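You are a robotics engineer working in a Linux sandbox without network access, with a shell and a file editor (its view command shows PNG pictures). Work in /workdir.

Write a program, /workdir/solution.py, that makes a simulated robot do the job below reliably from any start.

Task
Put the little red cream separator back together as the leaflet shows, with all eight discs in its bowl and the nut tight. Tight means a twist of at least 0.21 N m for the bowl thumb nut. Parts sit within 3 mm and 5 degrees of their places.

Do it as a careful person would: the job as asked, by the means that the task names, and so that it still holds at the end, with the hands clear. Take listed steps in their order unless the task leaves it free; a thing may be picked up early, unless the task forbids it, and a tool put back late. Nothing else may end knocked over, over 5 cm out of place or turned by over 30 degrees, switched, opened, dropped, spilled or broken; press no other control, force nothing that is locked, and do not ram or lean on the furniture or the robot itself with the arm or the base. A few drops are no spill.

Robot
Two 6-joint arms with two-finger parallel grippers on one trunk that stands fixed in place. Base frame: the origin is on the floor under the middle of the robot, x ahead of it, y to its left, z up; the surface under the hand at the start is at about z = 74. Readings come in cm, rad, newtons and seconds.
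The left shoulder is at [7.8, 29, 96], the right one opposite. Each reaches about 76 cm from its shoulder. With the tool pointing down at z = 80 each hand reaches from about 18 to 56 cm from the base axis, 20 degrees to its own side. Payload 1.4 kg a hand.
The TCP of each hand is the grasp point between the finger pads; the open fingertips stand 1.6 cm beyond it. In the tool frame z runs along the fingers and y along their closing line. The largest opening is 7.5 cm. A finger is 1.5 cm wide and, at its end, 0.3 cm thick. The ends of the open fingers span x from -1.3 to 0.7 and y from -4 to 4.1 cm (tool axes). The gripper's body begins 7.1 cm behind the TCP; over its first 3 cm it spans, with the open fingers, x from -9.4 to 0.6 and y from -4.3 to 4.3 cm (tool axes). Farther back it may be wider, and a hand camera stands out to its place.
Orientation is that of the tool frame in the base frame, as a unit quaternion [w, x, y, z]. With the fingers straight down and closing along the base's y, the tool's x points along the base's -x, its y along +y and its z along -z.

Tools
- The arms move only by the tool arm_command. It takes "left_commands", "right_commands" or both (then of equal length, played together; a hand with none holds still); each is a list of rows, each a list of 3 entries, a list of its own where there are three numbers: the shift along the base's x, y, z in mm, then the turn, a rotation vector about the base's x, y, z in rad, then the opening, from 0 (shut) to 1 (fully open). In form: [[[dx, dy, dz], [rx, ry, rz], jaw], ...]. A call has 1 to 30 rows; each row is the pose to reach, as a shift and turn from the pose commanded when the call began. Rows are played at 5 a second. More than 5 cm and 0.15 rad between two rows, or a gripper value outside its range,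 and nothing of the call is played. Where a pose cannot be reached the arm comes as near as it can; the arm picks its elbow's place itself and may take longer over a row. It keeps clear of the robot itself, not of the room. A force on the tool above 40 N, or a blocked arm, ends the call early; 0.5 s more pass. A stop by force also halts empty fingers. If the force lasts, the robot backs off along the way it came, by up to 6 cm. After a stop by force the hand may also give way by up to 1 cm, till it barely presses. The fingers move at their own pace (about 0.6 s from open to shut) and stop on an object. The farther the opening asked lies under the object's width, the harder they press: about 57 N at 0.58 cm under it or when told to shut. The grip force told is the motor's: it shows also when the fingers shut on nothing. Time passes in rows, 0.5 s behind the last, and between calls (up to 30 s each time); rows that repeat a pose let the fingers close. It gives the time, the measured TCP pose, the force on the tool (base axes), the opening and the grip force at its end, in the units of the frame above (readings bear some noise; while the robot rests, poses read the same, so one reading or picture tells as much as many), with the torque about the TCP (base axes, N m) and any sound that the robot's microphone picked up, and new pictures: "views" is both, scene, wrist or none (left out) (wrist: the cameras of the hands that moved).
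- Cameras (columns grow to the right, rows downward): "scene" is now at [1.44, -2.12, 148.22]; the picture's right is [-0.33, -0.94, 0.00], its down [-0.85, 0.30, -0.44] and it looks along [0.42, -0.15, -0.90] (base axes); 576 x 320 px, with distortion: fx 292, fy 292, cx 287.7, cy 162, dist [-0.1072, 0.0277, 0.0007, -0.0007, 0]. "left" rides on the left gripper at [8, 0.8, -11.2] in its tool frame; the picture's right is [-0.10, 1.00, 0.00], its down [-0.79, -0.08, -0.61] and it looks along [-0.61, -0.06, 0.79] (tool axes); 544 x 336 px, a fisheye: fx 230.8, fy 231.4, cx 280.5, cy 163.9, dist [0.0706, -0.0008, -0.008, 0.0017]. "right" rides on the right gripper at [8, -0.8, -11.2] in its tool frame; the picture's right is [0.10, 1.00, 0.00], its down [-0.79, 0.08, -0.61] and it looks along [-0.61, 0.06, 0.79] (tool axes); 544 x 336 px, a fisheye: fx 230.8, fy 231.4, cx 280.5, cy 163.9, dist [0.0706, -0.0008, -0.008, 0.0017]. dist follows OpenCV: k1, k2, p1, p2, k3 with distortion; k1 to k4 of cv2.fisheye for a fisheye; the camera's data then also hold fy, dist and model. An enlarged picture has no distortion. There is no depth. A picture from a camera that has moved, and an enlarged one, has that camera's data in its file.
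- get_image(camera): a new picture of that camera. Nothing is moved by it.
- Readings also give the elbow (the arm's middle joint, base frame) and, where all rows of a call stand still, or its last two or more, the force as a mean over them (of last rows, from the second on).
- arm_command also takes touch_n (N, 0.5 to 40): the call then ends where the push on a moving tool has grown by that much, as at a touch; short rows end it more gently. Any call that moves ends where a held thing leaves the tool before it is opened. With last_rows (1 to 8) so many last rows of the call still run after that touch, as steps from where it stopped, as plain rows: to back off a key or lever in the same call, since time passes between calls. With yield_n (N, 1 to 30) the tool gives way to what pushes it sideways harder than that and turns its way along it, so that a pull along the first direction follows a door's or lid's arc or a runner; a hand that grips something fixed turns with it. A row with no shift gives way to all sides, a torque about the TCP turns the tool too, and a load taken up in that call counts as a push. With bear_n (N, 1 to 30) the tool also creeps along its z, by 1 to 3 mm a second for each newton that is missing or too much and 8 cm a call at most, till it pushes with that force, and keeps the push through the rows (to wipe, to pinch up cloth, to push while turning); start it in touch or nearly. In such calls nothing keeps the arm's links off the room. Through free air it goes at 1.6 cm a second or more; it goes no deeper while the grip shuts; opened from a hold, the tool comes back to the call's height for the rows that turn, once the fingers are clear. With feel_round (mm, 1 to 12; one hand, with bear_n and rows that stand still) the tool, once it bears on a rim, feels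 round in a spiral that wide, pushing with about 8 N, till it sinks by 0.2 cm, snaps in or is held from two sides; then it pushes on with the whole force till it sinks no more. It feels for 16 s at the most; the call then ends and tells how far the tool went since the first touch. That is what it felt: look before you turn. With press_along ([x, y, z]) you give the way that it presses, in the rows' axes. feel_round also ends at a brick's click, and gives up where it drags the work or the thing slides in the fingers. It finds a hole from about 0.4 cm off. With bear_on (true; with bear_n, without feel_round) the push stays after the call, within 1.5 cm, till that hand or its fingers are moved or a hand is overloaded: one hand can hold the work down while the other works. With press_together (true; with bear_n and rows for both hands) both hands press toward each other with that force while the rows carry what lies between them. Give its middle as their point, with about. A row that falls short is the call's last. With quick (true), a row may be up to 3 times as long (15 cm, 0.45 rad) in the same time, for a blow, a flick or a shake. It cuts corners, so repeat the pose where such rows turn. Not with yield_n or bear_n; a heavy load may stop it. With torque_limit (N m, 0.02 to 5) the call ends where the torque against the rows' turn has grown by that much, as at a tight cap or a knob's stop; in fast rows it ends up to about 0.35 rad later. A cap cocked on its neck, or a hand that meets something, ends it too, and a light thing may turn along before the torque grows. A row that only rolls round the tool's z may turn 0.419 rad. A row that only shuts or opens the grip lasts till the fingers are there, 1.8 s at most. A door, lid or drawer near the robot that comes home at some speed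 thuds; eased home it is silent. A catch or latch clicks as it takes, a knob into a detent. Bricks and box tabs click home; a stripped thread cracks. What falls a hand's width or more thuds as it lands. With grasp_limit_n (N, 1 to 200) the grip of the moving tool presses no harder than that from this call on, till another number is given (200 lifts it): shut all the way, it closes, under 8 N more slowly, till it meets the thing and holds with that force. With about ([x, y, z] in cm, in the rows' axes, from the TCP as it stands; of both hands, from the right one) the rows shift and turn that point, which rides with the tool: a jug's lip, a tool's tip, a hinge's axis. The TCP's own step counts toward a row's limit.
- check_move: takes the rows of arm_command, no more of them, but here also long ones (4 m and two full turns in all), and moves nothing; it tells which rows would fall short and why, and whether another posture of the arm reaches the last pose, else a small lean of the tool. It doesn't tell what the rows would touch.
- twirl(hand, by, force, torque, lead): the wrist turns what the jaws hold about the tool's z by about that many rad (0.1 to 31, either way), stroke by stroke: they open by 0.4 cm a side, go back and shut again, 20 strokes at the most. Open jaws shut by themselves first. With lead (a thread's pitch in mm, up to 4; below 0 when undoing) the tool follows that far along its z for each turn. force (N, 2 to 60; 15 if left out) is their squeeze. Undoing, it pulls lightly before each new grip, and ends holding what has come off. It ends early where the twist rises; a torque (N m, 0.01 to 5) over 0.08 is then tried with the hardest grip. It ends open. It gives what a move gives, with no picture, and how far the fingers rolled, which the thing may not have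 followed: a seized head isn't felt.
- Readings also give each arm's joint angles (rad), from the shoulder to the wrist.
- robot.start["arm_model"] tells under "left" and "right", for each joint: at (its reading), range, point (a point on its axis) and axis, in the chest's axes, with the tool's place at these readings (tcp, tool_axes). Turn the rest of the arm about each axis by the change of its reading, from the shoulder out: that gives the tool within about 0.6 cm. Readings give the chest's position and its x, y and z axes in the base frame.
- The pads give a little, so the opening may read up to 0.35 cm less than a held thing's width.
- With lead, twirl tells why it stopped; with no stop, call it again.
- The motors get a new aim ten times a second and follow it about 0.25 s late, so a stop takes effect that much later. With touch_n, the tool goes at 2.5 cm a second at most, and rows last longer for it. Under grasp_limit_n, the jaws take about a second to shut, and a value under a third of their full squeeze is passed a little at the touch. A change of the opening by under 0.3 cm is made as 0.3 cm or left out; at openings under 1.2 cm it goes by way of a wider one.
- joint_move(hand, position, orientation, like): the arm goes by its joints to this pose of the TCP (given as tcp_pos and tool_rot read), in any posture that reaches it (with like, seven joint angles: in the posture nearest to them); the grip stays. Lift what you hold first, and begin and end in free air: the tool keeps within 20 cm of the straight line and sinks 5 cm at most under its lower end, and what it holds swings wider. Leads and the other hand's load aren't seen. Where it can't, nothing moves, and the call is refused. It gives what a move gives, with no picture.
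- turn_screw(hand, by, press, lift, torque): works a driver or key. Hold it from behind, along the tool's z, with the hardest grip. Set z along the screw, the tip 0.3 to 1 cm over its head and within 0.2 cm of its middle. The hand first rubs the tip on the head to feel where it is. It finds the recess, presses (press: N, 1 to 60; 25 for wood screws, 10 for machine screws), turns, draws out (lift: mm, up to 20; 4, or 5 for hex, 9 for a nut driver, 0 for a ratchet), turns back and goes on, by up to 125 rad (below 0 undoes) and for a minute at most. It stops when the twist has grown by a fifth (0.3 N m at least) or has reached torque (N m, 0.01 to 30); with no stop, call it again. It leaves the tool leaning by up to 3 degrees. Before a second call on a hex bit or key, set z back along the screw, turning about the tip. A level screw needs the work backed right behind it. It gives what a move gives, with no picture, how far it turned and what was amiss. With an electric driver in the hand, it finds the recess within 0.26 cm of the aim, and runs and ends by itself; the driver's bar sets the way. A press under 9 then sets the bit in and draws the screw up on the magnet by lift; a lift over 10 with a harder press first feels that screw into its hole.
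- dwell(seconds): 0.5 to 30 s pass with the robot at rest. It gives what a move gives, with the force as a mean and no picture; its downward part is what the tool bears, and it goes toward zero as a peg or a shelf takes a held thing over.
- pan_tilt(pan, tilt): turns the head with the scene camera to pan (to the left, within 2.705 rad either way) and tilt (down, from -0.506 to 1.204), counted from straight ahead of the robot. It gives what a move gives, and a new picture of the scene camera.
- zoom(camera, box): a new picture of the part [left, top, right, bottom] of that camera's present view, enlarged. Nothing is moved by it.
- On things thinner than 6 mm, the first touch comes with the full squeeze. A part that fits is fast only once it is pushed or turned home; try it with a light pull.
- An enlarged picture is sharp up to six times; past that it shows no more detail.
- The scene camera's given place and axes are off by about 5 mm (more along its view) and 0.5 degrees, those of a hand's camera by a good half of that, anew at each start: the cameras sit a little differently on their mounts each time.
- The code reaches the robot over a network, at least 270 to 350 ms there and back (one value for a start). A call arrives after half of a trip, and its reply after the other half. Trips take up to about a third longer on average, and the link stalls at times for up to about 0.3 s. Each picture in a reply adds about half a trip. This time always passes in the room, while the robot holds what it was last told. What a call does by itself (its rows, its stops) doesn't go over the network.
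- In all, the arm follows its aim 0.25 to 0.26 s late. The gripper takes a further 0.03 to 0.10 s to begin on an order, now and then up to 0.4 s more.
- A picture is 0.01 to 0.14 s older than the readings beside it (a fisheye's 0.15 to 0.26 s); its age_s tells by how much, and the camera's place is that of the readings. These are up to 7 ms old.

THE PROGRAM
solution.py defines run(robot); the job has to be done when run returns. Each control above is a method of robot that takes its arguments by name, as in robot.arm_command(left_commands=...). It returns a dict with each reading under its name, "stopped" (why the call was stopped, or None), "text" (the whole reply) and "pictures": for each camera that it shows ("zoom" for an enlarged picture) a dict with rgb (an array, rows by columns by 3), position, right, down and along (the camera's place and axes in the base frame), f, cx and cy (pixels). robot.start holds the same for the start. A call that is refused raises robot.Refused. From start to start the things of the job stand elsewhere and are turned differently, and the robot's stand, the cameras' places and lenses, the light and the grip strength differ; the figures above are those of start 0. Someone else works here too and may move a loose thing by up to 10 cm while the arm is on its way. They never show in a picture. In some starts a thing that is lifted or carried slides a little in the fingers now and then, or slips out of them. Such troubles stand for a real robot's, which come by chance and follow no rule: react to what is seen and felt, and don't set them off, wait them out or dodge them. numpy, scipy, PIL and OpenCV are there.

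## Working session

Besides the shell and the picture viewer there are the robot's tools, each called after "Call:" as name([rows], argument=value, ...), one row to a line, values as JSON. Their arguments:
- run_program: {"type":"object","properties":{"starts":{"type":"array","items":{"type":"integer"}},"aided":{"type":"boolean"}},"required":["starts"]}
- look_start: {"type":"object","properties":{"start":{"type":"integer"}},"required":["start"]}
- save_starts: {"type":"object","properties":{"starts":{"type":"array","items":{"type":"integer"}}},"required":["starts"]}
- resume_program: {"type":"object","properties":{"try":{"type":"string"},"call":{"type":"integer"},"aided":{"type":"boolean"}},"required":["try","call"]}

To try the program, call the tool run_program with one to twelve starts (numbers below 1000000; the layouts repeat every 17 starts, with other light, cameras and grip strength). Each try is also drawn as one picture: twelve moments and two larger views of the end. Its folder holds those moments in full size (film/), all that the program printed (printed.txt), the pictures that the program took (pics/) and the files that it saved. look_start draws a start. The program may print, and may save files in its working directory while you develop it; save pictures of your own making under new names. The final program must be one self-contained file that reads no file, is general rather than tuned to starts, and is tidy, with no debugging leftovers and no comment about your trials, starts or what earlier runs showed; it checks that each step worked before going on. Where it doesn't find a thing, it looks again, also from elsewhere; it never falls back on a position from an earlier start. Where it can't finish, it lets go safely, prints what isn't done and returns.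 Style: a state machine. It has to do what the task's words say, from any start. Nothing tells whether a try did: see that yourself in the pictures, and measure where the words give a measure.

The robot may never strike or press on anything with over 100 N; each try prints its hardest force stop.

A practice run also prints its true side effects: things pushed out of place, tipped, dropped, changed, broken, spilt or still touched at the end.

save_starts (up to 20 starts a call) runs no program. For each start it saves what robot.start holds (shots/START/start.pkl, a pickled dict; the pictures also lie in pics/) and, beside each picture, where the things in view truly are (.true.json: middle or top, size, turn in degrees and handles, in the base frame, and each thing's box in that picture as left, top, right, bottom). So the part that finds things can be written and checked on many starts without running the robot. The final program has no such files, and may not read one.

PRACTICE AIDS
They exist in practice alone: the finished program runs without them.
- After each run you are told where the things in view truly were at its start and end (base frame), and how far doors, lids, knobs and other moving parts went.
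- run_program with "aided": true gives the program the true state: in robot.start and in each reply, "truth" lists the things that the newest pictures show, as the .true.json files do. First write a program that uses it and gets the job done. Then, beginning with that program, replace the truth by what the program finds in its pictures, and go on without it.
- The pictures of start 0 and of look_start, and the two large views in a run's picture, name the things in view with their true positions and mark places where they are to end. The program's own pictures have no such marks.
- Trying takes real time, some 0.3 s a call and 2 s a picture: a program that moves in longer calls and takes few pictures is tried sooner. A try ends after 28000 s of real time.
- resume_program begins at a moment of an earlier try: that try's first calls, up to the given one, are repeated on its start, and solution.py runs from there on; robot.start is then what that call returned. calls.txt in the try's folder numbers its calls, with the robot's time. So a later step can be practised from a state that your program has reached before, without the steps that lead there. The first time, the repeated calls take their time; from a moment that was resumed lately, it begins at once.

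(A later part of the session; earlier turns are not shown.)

```bash
cd /workdir; cat dev/src/e_world.py dev/src/c_parts.py
```

```text
# ---------------------------------------------------------------- the things on the table

GOOD_FIT = 0.42     # share of an outline that has to lie on edges


class Part(Body):
    """A part with its estimated pose."""

    def __init__(self, kind, T):
        super().__init__(kind.pieces, T)
        self.kind = kind
        self.holder = None
        self.seated = False
        self.sure = False       # whether it is known which way up it lies

    def correct(self, step):
        self.T = motion(step, self.position) @ self.T
        if self.holder:
            self.holder.T[:2, 3] = self.position[:2]

    def rates(self, pivot):
        return {self: carried(pivot - self.position)}


class World:
    """Where the parts are, kept up to date from pictures."""

    def __init__(self, robot):
        self.belief = Belief()
        self.head = Head(robot, self.belief)
        self.arms = [Arm(robot, side, self.belief) for side in ("left", "right")]
        self.parts, self.fixtures = [], []
        self.leaflet = None
        self.doubts = []        # places where a part seemed to lie and could not be taken
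        self.bracing = {}       # an arm that holds something still for the other, with its tool pose

    def of_kind(self, kind):
        return [part for part in self.parts if part.kind is kind]

    @property
    def stand(self):
        return self.of_kind(STAND)[0]

    @property
    def tower(self):
        return [part for part in self.parts if part.seated]

    @property
    def rim(self):
        """The topmost of the tower's wide parts."""
        return [part for part in self.tower if part.kind.shape.radius > 5][-1]

    def on_tower(self, part):
        return level_distance(part.position, self.stand.position) < 3

    def put_in_holder(self, part):
        part.holder = Body(part.kind.holder, pose((*part.position[:2], MAT)) @ spin(yaw_of(self.stand.T)))

    def take_out(self, part):
        """The part is no longer where the map has it; its holder stays."""
        self.parts.remove(part)
        if part.holder:
            self.fixtures.append(part.holder)
        part.holder = None

    def put_down(self, part):
        """The part has been let go at about its pose."""
        part.sure = part.lean < 15 * DEG
        for holder in self.holders_at(part.position) * int(part.sure):
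            self.fixtures.remove(holder)
            part.holder = holder
        self.parts.append(part)
        self.belief.loosen(part, self.resting_spread(part, True))

    def bodies(self, without=()):
        holders = [part.holder for part in self.parts if part.holder]
        return [body for body in self.parts + holders + self.fixtures if body not in without]

    def screens(self, picture, subjects):
        """What may hide the subjects in the picture."""
        def cone(body):
            way = body.middle - picture.eye
            return way, np.linalg.norm(body.points() - body.middle, axis=1).max() / np.linalg.norm(way)

        cones = [cone(subject) for subject in subjects]
        screens = [body for body in self.bodies(subjects) for way, size in [cone(body)]
                   if any(angle_between(way, other) < size + other_size for other, other_size in cones)]
        hands = [arm for arm in self.arms if arm is picture.source or arm in self.bracing]
        return screens + [gripper_body(arm.tool, arm.width) for arm in hands]

    def seen_rates(self, picture, part, pivot):
        """How errors make the part seem displaced in the picture."""
        rates = {member: -block for member, block in picture.source.camera_rates(pivot).items()}
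        return {**rates, **(part.rates(pivot) if part else {})}

    @staticmethod
    def fit_noise(picture, pivot):
        way = pivot - picture.eye
        distance = np.linalg.norm(way)
        return spread(np.array([0.001, 0.001, 0.003]) * distance, 0.3 * DEG, swing(UP, way))

    def take_in(self, picture, rates, prior, fit):
        self.belief.update(rates, prior, fit)
        picture.T = picture.source.camera

    def fit(self, picture, part, others=(), tries=2):
        """Fits a part to the picture.  Returns the rates and the prior that go with the fit, too."""
        pivot = part.middle
        rates = self.seen_rates(picture, part, pivot)
        prior = self.belief.uncertainty(rates) + self.fit_noise(picture, pivot)
        return rates, prior, match(picture, [part], self.screens(picture, [part]) + list(others), pivot, prior, tries)

    def observe(self, picture, part, others=(), tries=2):
        """Fits a part to the picture and learns from it if the fit is good."""
        rates, prior, fit = self.fit(picture, part, others, tries)
        if fit.support > GOOD_FIT:
            self.take_in(picture, rates, prior, fit)
        return fit

    def in_view(self, picture, count):
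        """The parts that show best in the picture."""
        parts = [part for part in self.parts if picture.shows(picture.project(part.middle), 15)
                 and (part.middle - picture.eye) @ picture.T[:3, 2] > 3]
        parts.sort(key=lambda part: np.linalg.norm(part.middle - picture.eye) / np.sqrt(part.kind.shape.radius))
        return parts[:count]

    def locate_camera(self, picture):
        """Finds a camera's pose from all the parts that it shows.  Returns whether that worked."""
        parts = self.in_view(picture, 9)
        if not parts:
            return False
        pivot = np.mean([part.middle for part in parts], 0)
        rates = self.seen_rates(picture, None, pivot)
        noise = spread(0.3, 0.7 * DEG)
        prior = self.belief.uncertainty({**rates, **self.stand.rates(pivot)}) + noise
        fit = match(picture, parts, self.screens(picture, parts), pivot, prior, tries=6)
        if fit.support < 0.3:
            return False
        self.take_in(picture, {**rates, **self.stand.rates(pivot)}, prior, fit)
        return sum(self.observe(picture, part, tries=1).support > GOOD_FIT for part in parts[:6]) >= 2

    # ------------------------------------------------------------ finding parts

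    @staticmethod
    def resting_spread(part, leaning):
        turns = part.kind.turns
        if leaning:
            return spread(0.5, [7 * DEG, 7 * DEG, turns], part.T[:3, :3])
        return spread([0.5, 0.5, 0.1 if part.kind is BASE else 0.03], [0.3 * DEG, 0.3 * DEG, turns])

    @staticmethod
    def turned_right(picture, kind, T):
        """The pose, turned so that a spout's tube or the stand's label lies where the picture has it."""
        if len(kind.pieces) == 1:
            return T
        angles = np.arange(-180, 180, 2) * DEG
        if kind is STAND:
            angles, colour = np.arange(120, 241) * DEG, "red"
            points = Lathe.revolve((5.45, 4), np.linspace(-32, 32, 33) * DEG)
        else:
            colour = kind.colour
            points = np.array([(x, y, 2.5 - x / 9) for x in np.arange(6, 11.1, 0.5) for y in (-0.5, 0, 0.5)])
        poses = T @ spin(angles)
        places = apply_all(poses, points)
        shown = picture.coloured(picture.project(places), colour) != (kind is STAND)
        hidden = Body(solid(kind.shape), T).hides(places.reshape(-1, 3), picture.eye).reshape(shown.shape)
        scores = np.where(hidden, 0.4, shown).mean(1)
        return poses[np.convolve(np.pad(scores, 3, "wrap"), np.ones(7), "valid").argmax()]

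    def may_lie(self, part, leaning):
        """Tells whether the place is free; once a holder has been emptied, no more holders are assumed."""
        kind = part.kind
        if kind.holder and self.fixtures and not leaning and not self.holders_at(part.position):
            return False
        if sum(level_distance(place, part.middle) < 2 for place in self.doubts) > 1:
            return False
        shares = (1.0, 0.3) if leaning else (0.75, 0.75)
        if any(level_distance(other.middle, part.middle) < np.dot(shares, (other.kind.shape.radius, kind.shape.radius))
               for other in self.parts):
            return False
        if not leaning:
            return True
        gap = min([holder.distance(part.points()).min() for holder in self.fixtures], default=np.inf)
        return gap > -0.7 and (gap < 0.7 or part.bottom < MAT + 1.0)

    def mistaken(self, picture, part):
        """Tells whether a known part of the same colour fills most of the part's place in the picture."""
        behind = picture.eye + 1.4 * (part.surface(picture.eye) - picture.eye)
        return any(other.hides(behind, picture.eye).mean() > 0.6
                   for other in self.parts if other.kind.colour == part.kind.colour)

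    def holders_at(self, position):
        return [holder for holder in self.fixtures if level_distance(holder.position, position) < 1.5]

    def sightings(self, picture, kind, centre, reach, leaning):
        """Parts of a kind that the picture seems to show round the centre, each with its support."""
        level = centre * [1, 1, 0] + UP * MAT
        if leaning:
            heights = (0, 1.2) if kind.holder else (-0.4,)      # caught on a holder; partly off the mat
            guesses = [pose(level + UP * height) @ T for T in kind.attitudes() for height in heights]
        else:
            guesses = [pose(level + UP * kind.rest)]
        likely = [option for guess in guesses
                  for option in search(picture, kind, guess, reach, kind.count + 1, 0.25 * leaning)]
        parts = (Part(kind, T) for _, T in sorted(likely, key=lambda option: -option[0]))
        parts = (part for part in parts if self.may_lie(part, leaning) and not (leaning and self.mistaken(picture, part)))
        found = []
        for part in itertools.islice(parts, 80):
            part.T = self.turned_right(picture, kind, part.T)
            if kind.holder and not leaning:
                self.put_in_holder(part)
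            screens = [body for body in self.screens(picture, [part]) + [part.holder, self.leaflet]
                       if body and (leaning or getattr(body, "kind", None) is not kind)]
            prior = self.resting_spread(part, leaning) + self.fit_noise(picture, part.middle)
            fit = match(picture, [part], screens, part.middle, prior, tries=int(leaning))
            shown = fit.count / len(part.outline(picture.eye)[0])
            if fit.support > GOOD_FIT and shown > 0.45:
                part.T = motion(fit.twist, part.middle) @ part.T
                support = coverage(picture, part, screens) if leaning else fit.support
                if support > GOOD_FIT:
                    found.append((support - 0.1 * (1 - shown), part, picture, leaning))
        return found

    def missing(self):
        return [kind for kind in KINDS if len(self.of_kind(kind)) < kind.count]

    def admit(self, sightings):
        """Takes the best sightings of missing parts whose places are free into the map."""
        for _, part, picture, leaning in sorted(sightings, key=lambda sighting: -sighting[0]):
            if part.kind in self.missing() and self.may_lie(part, leaning):
                picture.T = picture.source.camera
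                if part.holder:
                    self.fixtures = [body for body in self.fixtures if body not in self.holders_at(part.position)]
                if not leaning:
                    part.T = pose((*part.position[:2], MAT + part.kind.rest)) @ spin(yaw_of(part.T))
                self.parts.append(part)
                self.belief.renew(part, self.resting_spread(part, leaning))
                self.observe(picture, part, tries=1)

    def find_in(self, pictures, centre, reach):
        """Looks for all missing parts: first upright, then leaning."""
        for leaning in (False, True):
            self.admit([sighting for kind in self.missing() for picture in pictures
                        for sighting in self.sightings(picture, kind, centre, reach, leaning)])
        return not self.missing()

    def identify(self, picture, part):
        """Finds in a close picture how the part lies, whichever way up.  Returns whether it is there."""
        self.take_out(part)
        known = len(self.parts)
        self.admit([sighting for leaning in (False, True)
                    for sighting in self.sightings(picture, part.kind, part.middle, (2.4, 2.4), leaning)])
        for found in self.parts[known:]:
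            found.sure = True
        return len(self.parts) > known

    def find_tower(self):
        """Looks with the scene camera where the tower has been moved to.  Returns whether it was found."""
        tower, stand, rim = [part for part in self.parts if self.on_tower(part)], self.stand, self.rim
        picture = self.head.look(rim.middle, 60)
        screens = self.bodies(tower)
        prior = spread([0.7, 0.7, 0.2], np.array([0.3, 0.3, 8]) * DEG)
        best = GOOD_FIT, None
        for _, T in search(picture, rim.kind, rim.T, (13, 13), 2):
            move = self.turned_right(picture, STAND, T @ inverse(rim.T) @ stand.T @ spin(-yaw_of(stand.T)))
            move = move @ inverse(stand.T)
            pivot = apply(move, stand.position)
            fit = match(picture, displaced(tower, move), screens, pivot, prior)
            best = max(best, (fit.support, motion(fit.twist, pivot) @ move), key=lambda option: option[0])
        if best[1] is None:
            return False
        for part in tower:
            part.T = best[1] @ part.T
        self.belief.renew(stand, spread([0.6, 0.6, 0.2], np.array([0.4, 0.4, 3]) * DEG))
        for part in tower[1:]:
            self.belief.renew(part, spread(0.05, 0.5 * DEG), stand.rates(part.position))
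        return True

# ---------------------------------------------------------------- the parts

MAT = 74.9      # height of the mat that the parts lie on


def rod(radius, top, bottom=0.0):
    return Lathe([(0, bottom), (radius, bottom), (radius, top), (0, top)])


def stand_pieces():
    """The stand with its label, which is on the +x side."""
    body = Lathe([(0, 0), (6.78, 0), (6.78, 1.2), (5.6, 2), (5.2, 6), (5.2, 9), (4.6, 9), (4.6, 6), (1.1, 6),
                  (1.1, 6.4), (0.48, 6.4), (0.48, 7.55), (0.3, 7.8), (0, 7.8)], smooth=(3, 4, 7))
    arc = np.linspace(-32.2, 32.2, 13) * DEG
    lower, upper = Lathe.revolve((5.58, 2.81), arc), Lathe.revolve((5.34, 5.22), -arc)
    return solid(body) + solid(Wire([*lower, *upper, lower[0]], 0.25))


def spout_pieces(height):
    """A spout with its tube along +x."""
    body = Lathe([(4.2, 0), (4.5, 0), (4.5, 0.7), (5.2, 0.7), (5.2, height - 0.05), (4.6, height), (4.6, 1.0),
                  (4.3, 1.0), (3.6, height - 1.2), (3.4, height - 1.2)], smooth=(1, 2, 6, 7))
    tube = Lathe([(0, 0), (0.94, 0), (0.8, 6.1), (0, 6.1)], smooth=(1,))
    return solid(body) + [(tube, pose((5.15, 0, 1.92), turn([0, 96.5 * DEG, 0])))]


def cone_pieces(top):
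    return solid(Lathe([(0.75, 0.88), (1.09, 0.88), (2.3, 0), (2.42, 0), (2.42, 0.22), (1.1, 1.2)]
                       + [(1.1, top)] * (top > 1.2) + [(0.75, top)], smooth=(2,)))


PEG = solid(Lathe([(0, 0), (0.9, 0), (0.9, 2.1), (0.6, 2.1), (0.6, 3.0), (0.45, 3.2), (0, 3.2)]))
BARS = [(rod(0.38, 6.95), pose((3.47, side * 1.77, 0.62), turn([0, -90 * DEG, 0]))) for side in (-1, 1)]
SOCKET = solid(rod(1.4, 3.5))
LEAFLET = solid(Block([(-19.5 - back - z / 5, y, z) for back in (0, 8) for y in (-20, 20) for z in (-1, 29)]))

COLOURS = {
    "red": lambda r, g, b: r > 1.7 * np.maximum(g, b),
    "blue": lambda r, g, b: b > 1.35 * r,
    "yellow": lambda r, g, b: (g > 1.55 * b) & (r < 1.6 * g),
    "white": lambda r, g, b: (g > 110) & (r < 1.3 * b) & (b < 1.15 * r),
    "steel": lambda r, g, b: (r < 1.4 * b) & (b < 1.3 * r) & (g > 30),
    "black": lambda r, g, b: np.maximum(r, g) < 75,
}


@dataclass(eq=False)
class Kind:
    name: str
    pieces: list
    colour: str
    rest: float = 0.0       # height over the mat at which its holder bears it
    holder: list = None
    count: int = 1
    most_lean: float = 180  # at which it is looked for; a part with two like faces never leans over 90 degrees

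    @property
    def shape(self):
        return self.pieces[0][0]

    @property
    def turns(self):
        """How far a turn about its axis is open to a fit: only a tube or a label shows it."""
        return (3 if len(self.pieces) > 1 else 0.01) * DEG

    def attitudes(self):
        """Poses in which it may lean or lie, with its middle over the origin and its lowest point at height 0."""
        step = np.clip(1.1 / np.hypot(self.shape.radius, self.shape.height / 2), 13 * DEG, 20 * DEG)
        for lean in np.linspace(0, self.most_lean * DEG, round(self.most_lean * DEG / step) + 1):
            body = Body(solid(self.shape), pose(rotation=turn([0, lean, 0])))
            lying = pose(-np.r_[body.middle[:2], body.bottom]) @ body.T
            yield from spin(np.linspace(0, TURN, max(1, round(TURN * np.sin(lean) / step)), endpoint=False)) @ lying


STAND = Kind("stand", stand_pieces(), "red", most_lean=0)
BASE = Kind("bowl base", solid(Lathe(
    [(0, 0), (1.4, 0), (1.4, 1.8), (3.1, 1.8), (3.1, 2.4), (2.53, 2.4), (2.4, 2.8), (1.1, 2.8), (1.1, 3.7),
     (0.7, 3.7), (0.7, 9.58), (0.55, 9.77), (0, 9.77)])), "steel")
RING = Kind("bowl ring", solid(Lathe([(2.56, 0), (2.94, 0), (2.93, 0.35), (2.57, 0.35)])), "black", 1.0, BARS,
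            most_lean=60)
DISC = Kind("cone disc", cone_pieces(1.2), "steel", 1.2, PEG, 8)
DIVIDER = Kind("dividing disc", cone_pieces(2.2), "white", 1.2, PEG)
HOOD = Kind("bowl hood", solid(Lathe(
    [(0.73, 5.2), (2.65, 3.8), (2.65, 0), (2.95, 0), (2.95, 4), (1.6, 5.2), (1.6, 6), (0.73, 6)],
    smooth=(0, 1))), "steel")
NUT = Kind("thumb nut", solid(Lathe([(0.72, 0), (1.54, 0), (1.54, 1.1), (1.45, 1.2), (0.72, 1.2)], smooth=(3,))),
           "yellow", most_lean=90)
SKIM_SPOUT = Kind("skim milk spout", spout_pieces(5.2), "blue", most_lean=26)
CREAM_SPOUT = Kind("cream spout", spout_pieces(4.2), "yellow", most_lean=26)
CHAMBER = Kind("float chamber", solid(Lathe(
    [(0, 0), (4.5, 0), (4.5, 0.7), (5.2, 0.7), (5.2, 4.24), (4.57, 4.3), (4.57, 0.9), (3.2, 0.9), (3.2, 2.31),
     (2.97, 2.45), (2.95, 0.9), (0, 0.9)], smooth=(1, 2, 6, 7))), "white", most_lean=26)
FLOAT = Kind("float", solid(Lathe(
    [(0, 0), (2.4, 0), (2.76, 0.33), (2.76, 1.07), (2.62, 1.22), (0.69, 1.2), (0.69, 2.3), (0.59, 2.48), (0, 2.48)],
    smooth=(1, 3, 6))), "red")
TANK = Kind("tank", solid(Lathe(
    [(0, 0), (4.5, 0), (4.5, 0.7), (5.02, 0.7), (6.87, 3.75), (6.87, 8.4), (7.05, 8.7), (6.59, 8.7), (6.55, 3.9),
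     (4.91, 1.1), (1.17, 1.1), (1.17, 3.4), (0.81, 3.4), (0.55, 3.0), (0.55, 1.1), (0, 1.1)],
    smooth=(1, 2, 4, 5, 8, 10, 13, 14))), "steel", most_lean=26)
PLUG = Kind("plug", solid(Lathe(
    [(0, 0), (0.24, 0), (0.5, 0.38), (0.5, 8.29), (1.1, 8.29), (1.1, 9.64), (0.88, 9.8), (0, 9.8)], smooth=(2, 5))),
    "black", 0.0, SOCKET)
KINDS = [STAND, SKIM_SPOUT, CREAM_SPOUT, TANK, CHAMBER, BASE, DIVIDER, DISC, HOOD, RING, FLOAT, PLUG, NUT]


# ---------------------------------------------------------------- the leaflet

@dataclass
class Grip:
    height: float           # of the contact on the part
    depth: float            # of the fingertips under the contact
    width: float            # of what the fingers close on
    opening: float          # while they come and go
    force: float
    wall: float = 0.0       # radius of the wall that is pinched; 0 for a grip across the middle
    tilt: float = 12.0      # how far the tool best leans (degrees)
    press: float = 0.0      # how far the soft arm is told to press the fingertips on the table


GRIPS = {
    BASE: Grip(7.4, 1.3, 1.4, 3.6, 40),
    RING: Grip(0.17, 0.5, 5.9, 6.9, 18),
    DISC: Grip(0.11, 0.7, 4.84, 6.2, 15),
    DIVIDER: Grip(0.11, 0.7, 4.84, 6.2, 15),
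    HOOD: Grip(2.9, 1.3, 5.9, 7.5, 25),
    NUT: Grip(0.75, 0.5, 3.0, 4.3, 25, tilt=0),
    SKIM_SPOUT: Grip(4.2, 0.5, 0.6, 1.45, 40, wall=4.9),
    CREAM_SPOUT: Grip(3.2, 0.5, 0.6, 1.45, 40, wall=4.9),
    CHAMBER: Grip(3.2, 0.5, 0.6, 1.8, 40, wall=4.9),
    FLOAT: Grip(2.0, 0.5, 1.36, 2.8, 15, tilt=20),
    TANK: Grip(7.4, 1.3, 0.47, 2.4, 55, wall=6.82, tilt=35),
    PLUG: Grip(8.95, 1.0, 2.2, 3.8, 30, tilt=35),
}
GIVING_GRIPS = {        # for a hand that holds a fallen part out to the other
    **GRIPS,
    BASE: Grip(2.1, 0.8, 6.2, 7.5, 40),
    FLOAT: Grip(0.7, 0.7, 5.52, 7.0, 15),
    PLUG: Grip(5.0, 0.6, 1.0, 2.8, 30),
}


@dataclass
class Step:
    kind: Kind
    on: Kind                # the part that guides it
    height: float           # of its seat over that part's foot
    mouth: float            # height over the seat at which it lands if it is out of line
    drop: float = 0.0       # height over the seat at which the fingers let go of it, to slide the rest of the way
    push: float = 0.5       # if they don't: how far the soft arm is told to press on
    bearing: float = None   # direction of a spout's tube, from the stand's front
    play: float = 0.25      # how far it may seem to be over or under its seat
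    lean: float = 4.0       # and how many degrees it may seem to lean there


STEPS = [
    Step(BASE, STAND, 6.4, 1.4),
    Step(RING, BASE, 2.4, 0.7, drop=0.1, play=0.14, lean=2.0),
    *[Step(DISC, BASE, 2.9 + 0.388 * k, 6.2 - 0.388 * k, drop=5.25 - 0.388 * k) for k in range(8)],
    Step(DIVIDER, BASE, 6.0, 3.1, drop=2.15),
    Step(HOOD, BASE, 2.8, 3.4),
    Step(NUT, BASE, 9.7, 0.3, push=0.2, play=0.3),
    Step(SKIM_SPOUT, STAND, 8.3, 0.7, bearing=-60 * DEG),
    Step(CREAM_SPOUT, SKIM_SPOUT, 4.5, 0.7, bearing=60 * DEG),
    Step(CHAMBER, CREAM_SPOUT, 3.5, 0.7),
    Step(FLOAT, CHAMBER, 0.9, 1.4),
    Step(TANK, CHAMBER, 3.6, 0.7),
    Step(PLUG, TANK, 1.1, 2.3),
]
THREAD = 0.9        # how far the nut runs down from the top of the thread
TIGHT = 0.33        # N m; well over what is asked, as the reading is rough
FRICTION = 0.12     # N m; what the joints add to the reading of the twist


# ---------------------------------------------------------------- the gripper, in the tool frame

# The fingers' y counts outward from the pad.
FINGERTIP = np.array([(0.59, 1.18, -2.32), (0.55, 0.75, -1.19), (0.58, 0.27, 1.38), (0.52, 0.2, 1.58), (0.48, 0, 1.51),
                      (-0.51, 0, 1.46), (-1.49, 0, 0.46), (-2.38, 0, -0.58)])
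FINGER_ROOT = np.array([(0.8, 0, -5.7), (0.8, 2.6, -5.7), (-9.3, 0, -5.7), (-9.3, 2.0, -5.7)])
PALM = np.array(list(itertools.product((-9.4, 0.8), (-6, 6), (-5.7, -17))))


def pad_contact(depth, tilt):
    """The middle of the level line across the pads that lies this far over their lowest corner."""
    corner, *far_edge = FINGERTIP[4:] + [0, 0, 0.04]
    up, forward = -np.array([np.sin(tilt), 0, np.cos(tilt)]), np.array([-np.cos(tilt), 0, np.sin(tilt)])
    edge = np.array([corner, *far_edge]) - corner
    return corner + depth * up + forward * (np.interp(depth, edge @ up, edge @ forward) - depth * np.tan(tilt)) / 2


def both_fingers(points, opening):
    return [(points + [0, opening / 2, 0]) * [1, side, 1] for side in (-1, 1)]


def gripper_body(tool, opening, palm=True):
    corners = both_fingers(np.vstack([FINGERTIP, FINGER_ROOT]), opening) + [PALM] * palm
    return Body([(Block(points, 0.08), np.eye(4)) for points in corners], tool)


def finger_points(opening):
    """Points along the edges of the fingers."""
    tips = [(0.5, 0, 1.55), (0.5, 0.3, 1.55), (-0.5, 0, 1.5), (-0.5, 0.3, 1.5)]
    shares = np.array([0, 0.12, 0.25, 0.4, 0.55, 0.7, 0.85, 1])[:, None, None]
    return np.concatenate(both_fingers((tips + shares * (FINGER_ROOT - tips)).reshape(-1, 3), opening))


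def hand_balls(camera):
    """Centres and radii of balls that fill the gripper's body and its camera."""
    palm = [(x, y, -7.8, 1.5) for x in np.linspace(-8.2, -0.4, 4) for y in np.linspace(-4.8, 4.8, 5)]
    motor = [(-4.4, 0, z, 3.4) for z in (-11, -14, -17)]
    housing = camera[:3, 3] - 1.3 * camera[:3, 2]
    strut = [(*point, 0.8) for point in np.linspace((0, 0, -13), housing, 4)[:-1]]
    return np.array(palm + motor + strut + [(*housing, 2.0)])
```

```bash
cd /workdir; cat dev/src/d_arm.py
```

```text
# ---------------------------------------------------------------- the arms

JOINTS = [0, 1, 3, 4, 5, 6]
LEAST_BEND = 0.17       # of the elbow
FULL_OPENING = 7.5
GREATEST_LEAD = np.array([1.5, 1.5, 3.0, 0.06, 0.06, 0.06])
FAST, BRISK, SLOW = 4.0, 1.5, 0.5       # cm per row


class Slipped(Exception):
    """What the hand held has left it."""


class Blocked(Exception):
    """An arm has not got to where it was sent."""


def tool_axes(heading, tilt):
    """Fingers down and closing level; they lean forward by tilt toward the heading."""
    angles = np.stack(np.broadcast_arrays(heading, -np.asarray(tilt)), -1)
    return Rotation.from_euler("ZY", angles).as_matrix() * [-1, 1, -1]


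def in_short_steps(poses):
    """All but the first of the poses, with more between those that are too far apart for one row."""
    steps = []
    for a, b in zip(poses, poses[1:]):
        twist = twist_to(a, b)
        count = 1 + int(max(np.linalg.norm(twist[:3]) / 4.8, np.linalg.norm(twist[3:]) / 0.145))
        steps += [motion(twist * (k + 1) / count, a[:3, 3]) @ a for k in range(count)]
    return steps


class Kinematics:
    """A turret, three parallel pitch joints, a side joint and a roll joint."""

    def __init__(self, model, chest):
        self.rest = np.array(model["at"])[JOINTS]
        self.limits = np.array(model["range"])[JOINTS]
        self.points = np.array(model["point"])[JOINTS] + chest
        self.axes = unit(np.array(model["axis"])[JOINTS])
        self.tool = pose(np.array(model["tcp"]) + chest, orthonormal(model["tool_axes"]))
        turret, shoulder, elbow, pitch, side, roll = self.points
        wrist = roll + self.axes[5] * ((side - roll) @ self.axes[5])
        self.wrist = apply(inverse(self.tool), wrist)
        self.links = np.linalg.norm([elbow - shoulder, pitch - elbow, wrist - pitch], axis=1)
        self.offset = np.linalg.norm((shoulder - turret)[:2])
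        self.zero, natural = self.angles(self.tool[None])[:2]
        self.signs = np.sign((natural[0] * self.axes).sum(1))

    def angles(self, T):
        """Geometric joint angles of the tool poses, their axes, and how far the elbow is stretched."""
        wrist = T[:, :3, :3] @ self.wrist + T[:, :3, 3]
        fingers = T[:, :3, 2]
        out = unit((wrist - self.points[0]) * [1, 1, 0])
        across = np.cross(UP, out)
        pitch = np.arctan2((fingers * out).sum(1), fingers[:, 2]) % (2 * np.pi)
        link = np.sin(pitch)[:, None] * out + np.cos(pitch)[:, None] * UP
        hinge = np.cross(link, across)
        side = np.arcsin(np.clip((fingers * across).sum(1), -1, 1))
        roll = np.arctan2(-(T[:, :3, 1] * hinge).sum(1), (T[:, :3, 0] * hinge).sum(1))
        joint = wrist - self.links[2] * link
        r, z = ((joint - self.points[0]) * out).sum(1) - self.offset, joint[:, 2] - self.points[1, 2]
        upper, fore = self.links[:2]
        bend = np.arccos(np.clip((r * r + z * z - upper ** 2 - fore ** 2) / (2 * upper * fore), -1, np.cos(LEAST_BEND)))
        lift = np.arctan2(r, z) - np.arctan2(fore * np.sin(bend), upper + fore * np.cos(bend))
        angles = np.stack([np.arctan2(out[:, 1], out[:, 0]), lift, bend, pitch - lift - bend, side, roll], 1)
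        axes = np.stack([np.broadcast_to(UP, out.shape), across, across, across, hinge, fingers], 1)
        return angles, axes, upper + fore - np.hypot(r, z)

    def solve(self, T):
        """Joint angles for an array of tool poses, and their least margin to a limit (rad)."""
        angles, _, slack = self.angles(T)
        q = self.rest + self.signs * (angles - self.zero)
        q[:, 5] = wrap(q[:, 5])
        margin = np.minimum(q - self.limits[:, 0], self.limits[:, 1] - q).min(1)
        return q, np.minimum(margin, slack / 6 - 0.05)

    def clipped(self, q):
        return np.clip(q, *(self.limits + [0.015, -0.015]).T)

    def within_reach(self, T):
        """The tool poses, drawn back where the arm can't take them."""
        q, margin = self.solve(T)
        return np.where(margin[:, None, None] > 0.015, T, self.forward(self.clipped(q))[0])

    def forward(self, q):
        """Tool poses, joint axes and joint points for an array of joint angles."""
        D = np.tile(np.eye(4), (len(q), 1, 1))
        axes, points = [], []
        for axis, point, angle in zip(self.axes, self.points, (q - self.rest).T):
            axes.append(D[:, :3, :3] @ axis)
            points.append(D[:, :3, :3] @ point + D[:, :3, 3])
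            R = turn(np.outer(angle, axis))
            D = D @ pose(point - R @ point, R)
        return D @ self.tool, np.stack(axes, 1), np.stack(points, 1)


class Calibration:
    """The difference between an arm's readings and its true pose.

    The state holds, six numbers each: joint offsets, sag under weight, gear errors, backlash,
    the error of the arm's mount, and a local error that fades as the arm moves on.
    """
    LOCAL = np.r_[[0.08] * 3, [0.2 * DEG] * 3]

    def __init__(self, kinematics, belief):
        self.kinematics, self.belief = kinematics, belief
        sigma = np.r_[np.array([1.2, 1.5, 1.5, 2, 2, 2.5]) * DEG, np.array([0, 1, 1.2, 1.5, 1, 1]) * DEG,
                      [0.8 * DEG] * 6, [0.07 * DEG] * 6, [0.6] * 3, [1.0 * DEG] * 3, self.LOCAL]
        self.state = np.zeros(36)
        self.state[18:24] = -np.array([0.12, 0.04, 0.04, 0.04, 0, 0]) * DEG
        belief.renew(self, np.diag(sigma ** 2 + 1e-12))

    def correct(self, step):
        self.state += step

    def factors(self, q, direction):
        """What each group of joint errors is multiplied by, and the derivative of the tool's twist by the joints."""
        tool, axes, points = self.kinematics.forward(q)
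        tcp = tool[:, None, :3, 3]
        masses = [(points[:, 1:3].mean(1), 1.2, 2), (points[:, 2:4].mean(1), 1.0, 3),
                  (points[:, 4], 0.5, 4), ((points[:, 5] + tcp[:, 0]) / 2, 1.0, 6)]
        load = sum(mass * (np.cross(UP, centre[:, None] - points) * axes).sum(2) * (np.arange(6) < carriers)
                   for centre, mass, carriers in masses) / 40
        factors = np.stack(np.broadcast_arrays(1.0, load, q - [0, 0.5, 1.5, 0.7, 1.57, 0], direction), 1)
        return factors, np.concatenate([np.cross(axes, tcp - points), axes], 2).transpose(0, 2, 1)

    def true_poses(self, q, direction):
        bent = q + (self.factors(q, direction)[0] * self.state[:24].reshape(4, 6)).sum(1)
        poses = motion(self.state[24:30], self.kinematics.points[0]) @ self.kinematics.forward(bent)[0]
        return motion(self.state[30:], poses[:, :3, 3]) @ poses

    def rates(self, q, direction):
        """Derivative of the tool's twist by the state."""
        (factors,), (jacobian,) = self.factors(q[None], direction)
        lever = self.kinematics.forward(q[None])[0][0, :3, 3] - self.kinematics.points[0]
        return np.hstack([jacobian * factor for factor in factors] + [carried(lever), np.eye(6)])

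    def travel(self, distance):
        keep = np.r_[np.ones(30), np.full(6, np.exp(-distance / 15))]
        self.state *= keep
        self.belief.renew(self, np.diag((1 - keep ** 2) * np.r_[np.zeros(30), self.LOCAL ** 2]), {self: np.diag(keep)})


class Arm:
    """Moves one arm through true poses and keeps track of what it was told and where it is."""

    def __init__(self, robot, side, belief):
        self.robot, self.side = robot, side
        self.kinematics = Kinematics(robot.start["arm_model"][side], np.array(robot.start["chest position"]))
        self.calibration = Calibration(self.kinematics, belief)
        self.turret = self.kinematics.points[0]
        self.direction = np.zeros(6)
        self.q = None
        self.take_readings(robot.start)
        self.commanded, self.lead = self.read.copy(), np.zeros(6)
        self.jaw = 1.0
        self.lens = robot.start["pictures"][side]
        self.mount = self.told_mount = inverse(self.read) @ camera_pose(self.lens)
        self.calibrated = False

    def take_readings(self, reply):
        w, x, y, z = reply[self.side + "_tool_rot"]
        self.take_pose(pose(reply[self.side + "_tcp_pos"], Rotation.from_quat([x, y, z, w]).as_matrix()))
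        self.reply, self.width, self.torque = reply, reply[self.side + "_width"], reply[self.side + "_wrist_torque"]

    def take_pose(self, read):
        q = self.kinematics.solve(read[None])[0][0]
        if self.q is not None:
            self.direction = np.clip(self.direction + (q - self.q) / 0.003, -1, 1)
            change = twist_to(self.read, read)
            self.calibration.travel(np.linalg.norm(change[:3]) + 15 * np.linalg.norm(change[3:]))
        self.read, self.q = read, q

    @property
    def tool(self):
        """The true pose of the tool, as far as it is known."""
        return self.calibration.true_poses(self.q[None], self.direction)[0]

    @property
    def camera(self):
        return self.tool @ self.mount

    def balls(self, tools):
        """Centres, for each of the tool poses, and radii of balls that fill the hand and the wrist."""
        balls = hand_balls(self.mount)
        joints = self.kinematics.forward(self.kinematics.solve(tools)[0])[2]
        links = np.stack([joints[:, 4], joints[:, 3], (2 * joints[:, 3] + joints[:, 2]) / 3], 1)
        return np.concatenate([apply_all(tools, balls[:, :3]), links], 1), np.r_[balls[:, 3] + 0.3, [5.0] * 3]

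    def camera_rates(self, pivot):
        rates = carried(pivot - self.tool[:3, 3]) @ self.calibration.rates(self.q, self.direction)
        return {self.calibration: rates}

    def look(self, points):
        """An enlarged picture of the hand camera that holds the points."""
        whole = Picture({**self.lens, "rgb": self.lens["rgb"][:8, :8]})
        whole.T = self.camera
        height, width = self.lens["rgb"].shape[:2]
        pixels = whole.project(points).clip(0, [width, height])
        half = np.clip(np.ptp(pixels, axis=0).max() / 2 + 12, 100, height / 2 - 1)
        return self.enlarged(np.clip((pixels.min(0) + pixels.max(0)) / 2, half, [width - half, height - half]), half)

    def enlarged(self, middle, half):
        box = np.r_[np.subtract(middle, half), np.add(middle, half)].tolist()
        return self.still_picture(lambda: self.robot.zoom(camera=self.side, box=box)["pictures"]["zoom"])

    def look_round(self):
        return self.still_picture(lambda: self.robot.get_image(camera=self.side)["pictures"][self.side])

    def still_picture(self, take):
        """Takes a picture, and takes it again while the arm still swings."""
        for _ in range(5):
            data = take()
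            drift = twist_to(self.read @ self.told_mount, camera_pose(data))
            if np.linalg.norm(drift[:3]) < 0.15 and np.linalg.norm(drift[3:]) < 0.45 * DEG:
                break
            self.take_readings(self.robot.dwell(seconds=0.5))
        self.take_pose(camera_pose(data) @ inverse(self.told_mount))
        picture = Picture(data)
        picture.T, picture.source = self.camera, self
        return picture

    def find_fingers(self):
        """Learns where the camera sits on the gripper from the fingertips.  Returns whether they were found."""
        tips = both_fingers(FINGERTIP, self.width)
        picture = self.look(apply(self.tool, np.concatenate(tips)))
        picture.T = self.told_mount
        fingers = Body([(Wire(tip, 0.08), np.eye(4)) for tip in tips], np.eye(4))
        fit = match(picture, [fingers], [], np.zeros(3), spread(0.3, 0.2 * DEG), tries=5)
        if fit.support > 0.55:
            self.mount = inverse(motion(fit.twist, np.zeros(3))) @ self.told_mount
        return fit.support > 0.55

    def joints_for(self, goals, before=None):
        """The joint readings at which the tool truly has these poses, and their margins to the limits."""
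        q, margin = self.kinematics.solve(goals)
        for _ in range(3):
            direction = 0.0 if before is None else np.clip(self.direction + (q - before) / 0.003, -1, 1)
            read = self.kinematics.forward(q)[0] @ inverse(self.calibration.true_poses(q, direction)) @ goals
            q, margin = self.kinematics.solve(read)
        return q, margin

    def leg(self, start, goal, straight):
        """Joint angles along a straight line or along the joints' own arcs."""
        end = self.kinematics.clipped(self.joints_for(goal[None], start)[0][0])
        first, last = self.kinematics.forward(np.array([start, end]))[0]
        twist = twist_to(first, last)
        count = 2 + int(np.linalg.norm(twist[:3]) + 20 * np.abs(end - start).max())
        shares = np.arange(1, count + 1)[:, None] / count
        if not straight:
            return start + shares * (end - start)
        line = np.array([motion(twist * share, first[:3, 3]) @ first for share in shares])
        return self.kinematics.clipped(self.kinematics.solve(line)[0])

    def trajectory(self, legs):
        """Joint angles, one set a row, along legs of (goal, straight, cm per row), with rounded corners."""
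        path, pace = [self.q], []
        for goal, straight, speed in legs:
            q = self.leg(path[-1], goal, straight)
            path.extend(q)
            pace.extend([speed] * len(q))
        path = np.array(path)
        poses = self.kinematics.forward(path)[0]
        shifts = np.linalg.norm(np.diff(poses[:, :3, 3], axis=0), axis=1)
        turns = np.linalg.norm(rotation_vector(poses[1:, :3, :3] @ poses[:-1, :3, :3].transpose(0, 2, 1)), axis=1)
        lengths = np.max([shifts, 30 * turns, 33 * np.abs(np.diff(path[:, :4], axis=0)).max(1)], 0) + 1e-6
        time = np.r_[0, np.cumsum(lengths / pace)]
        count = int(np.ceil(time[-1]))
        window = np.hanning(2 + int(np.clip(1.5 * min(max(pace), lengths.sum()) + 1, 1, 6)))[1:-1]
        moments = np.arange(2 - len(window), count + len(window)) * time[-1] / count
        return np.stack([np.convolve(np.interp(moments, time, column), window / window.sum(), "valid")
                         for column in path.T], 1)

    def play(self, poses, opening=None, **options):
        """Sends commanded poses.  Returns why the arm stopped early, or None."""
        if opening is not None:
            self.jaw = float(np.clip(opening / FULL_OPENING, 0, 1))
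        poses = in_short_steps([self.commanded] + poses)
        for first in range(0, len(poses), 30):
            line = [self.commanded] + poses[first:first + 30]
            rows = [[(10 * twist[:3]).tolist(), twist[3:].tolist(), self.jaw]
                    for T in line[1:] for twist in [twist_to(self.commanded, T)]]
            self.take_readings(self.robot.arm_command(**{self.side + "_commands": rows}, **options))
            stopped = self.reply["stopped"] or ("out of reach" if "out of reach" in self.reply["text"] else None)
            if stopped:
                self.commanded = self.nearest_on(line) if "row's line" in stopped else self.read.copy()
                if "left the tool" in stopped:
                    raise Slipped
                return stopped
            self.commanded = line[-1]
        return None

    def nearest_on(self, poses):
        """The pose along a line of poses that is nearest to the reading."""
        line = [motion(twist_to(a, b) * share, a[:3, 3]) @ a for a, b in zip(poses, poses[1:])
                for share in np.linspace(0, 1, 6)]
        return min(line, key=lambda T: np.linalg.norm(twist_to(T, self.read) * [1, 1, 1, 10, 10, 10]))

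    def move(self, legs, opening=None, free=True, **options):
        """Follows the legs.  The commands lead by as much as the tool last trailed them in free air."""
        poses = self.kinematics.forward(self.trajectory(legs))[0]
        stopped = self.play(list(self.kinematics.within_reach(motion(self.lead, poses[:, :3, 3]) @ poses)),
                            opening, **options)
        if free and not stopped:
            self.take_lead()
        return stopped

    def take_lead(self):
        self.lead = np.clip(twist_to(self.read, self.commanded), -GREATEST_LEAD, GREATEST_LEAD)

    def settle(self, goal, tolerance, tries=3):
        """Corrects the pose by the readings until it is within the tolerance (level, upright).

        Each correction is a hop, so that the joints' friction always acts as it does on the way down.
        """
        free_lead = self.lead
        for remaining in range(tries, -1, -1):
            self.take_lead()
            if np.any(sizes(self.lead - free_lead) > (0.9, 1.4, 3 * DEG)):
                self.lead = free_lead
                raise Blocked
            if not remaining or np.all(sizes(twist_to(self.tool, goal)) < (*tolerance, 1 * DEG)):
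                return
            self.move([(raised(goal, 1.7), True, 0.7), (goal, True, 0.7)], free=False)

    def set_opening(self, opening, rows=1, **options):
        return self.play([self.commanded] * rows, opening, **options)

    def parked(self):
        """A pose at the robot's side, out of the scene camera's view of the table."""
        heading = (40 if self.side == "left" else -78) * DEG
        return pose(self.turret * [1, 1, 0] + [26 * np.cos(heading), 26 * np.sin(heading), 104],
                    tool_axes(heading, 22 * DEG))


class Head:
    """The scene camera."""

    def __init__(self, robot, belief):
        self.robot, self.belief = robot, belief
        self.view = self.camera = None

    def correct(self, step):
        self.camera = motion(step, self.camera[:3, 3]) @ self.camera

    def camera_rates(self, pivot):
        return {self: carried(pivot - self.camera[:3, 3])}

    def aim(self, pan, tilt):
        self.view = Picture(self.robot.pan_tilt(pan=pan, tilt=tilt)["pictures"]["scene"])
        self.view.source, self.camera = self, self.view.T
        self.belief.renew(self, spread([0.5, 0.5, 0.8], 0.5 * DEG, self.camera[:3, :3]))
        return self.view

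    def look(self, point, width):
        """An enlarged picture that spans this width at the point.  The head turns if it has to."""
        self.view.T = self.camera
        if not self.view.shows(self.view.project(point), 25):
            way = point - self.camera[:3, 3]
            self.aim(0.7 * np.arctan2(way[1], way[0]), 1.0)
        span = self.view.focal[0] * width / np.linalg.norm(point - self.camera[:3, 3])
        half = self.view.size * span / self.view.size[0] / 2
        middle = np.clip(self.view.project(point), half, self.view.size - half)
        reply = self.robot.zoom(camera="scene", box=np.r_[middle - half, middle + half].tolist())
        picture = Picture(reply["pictures"]["zoom"])
        picture.T, picture.source = self.camera, self
        return picture
```

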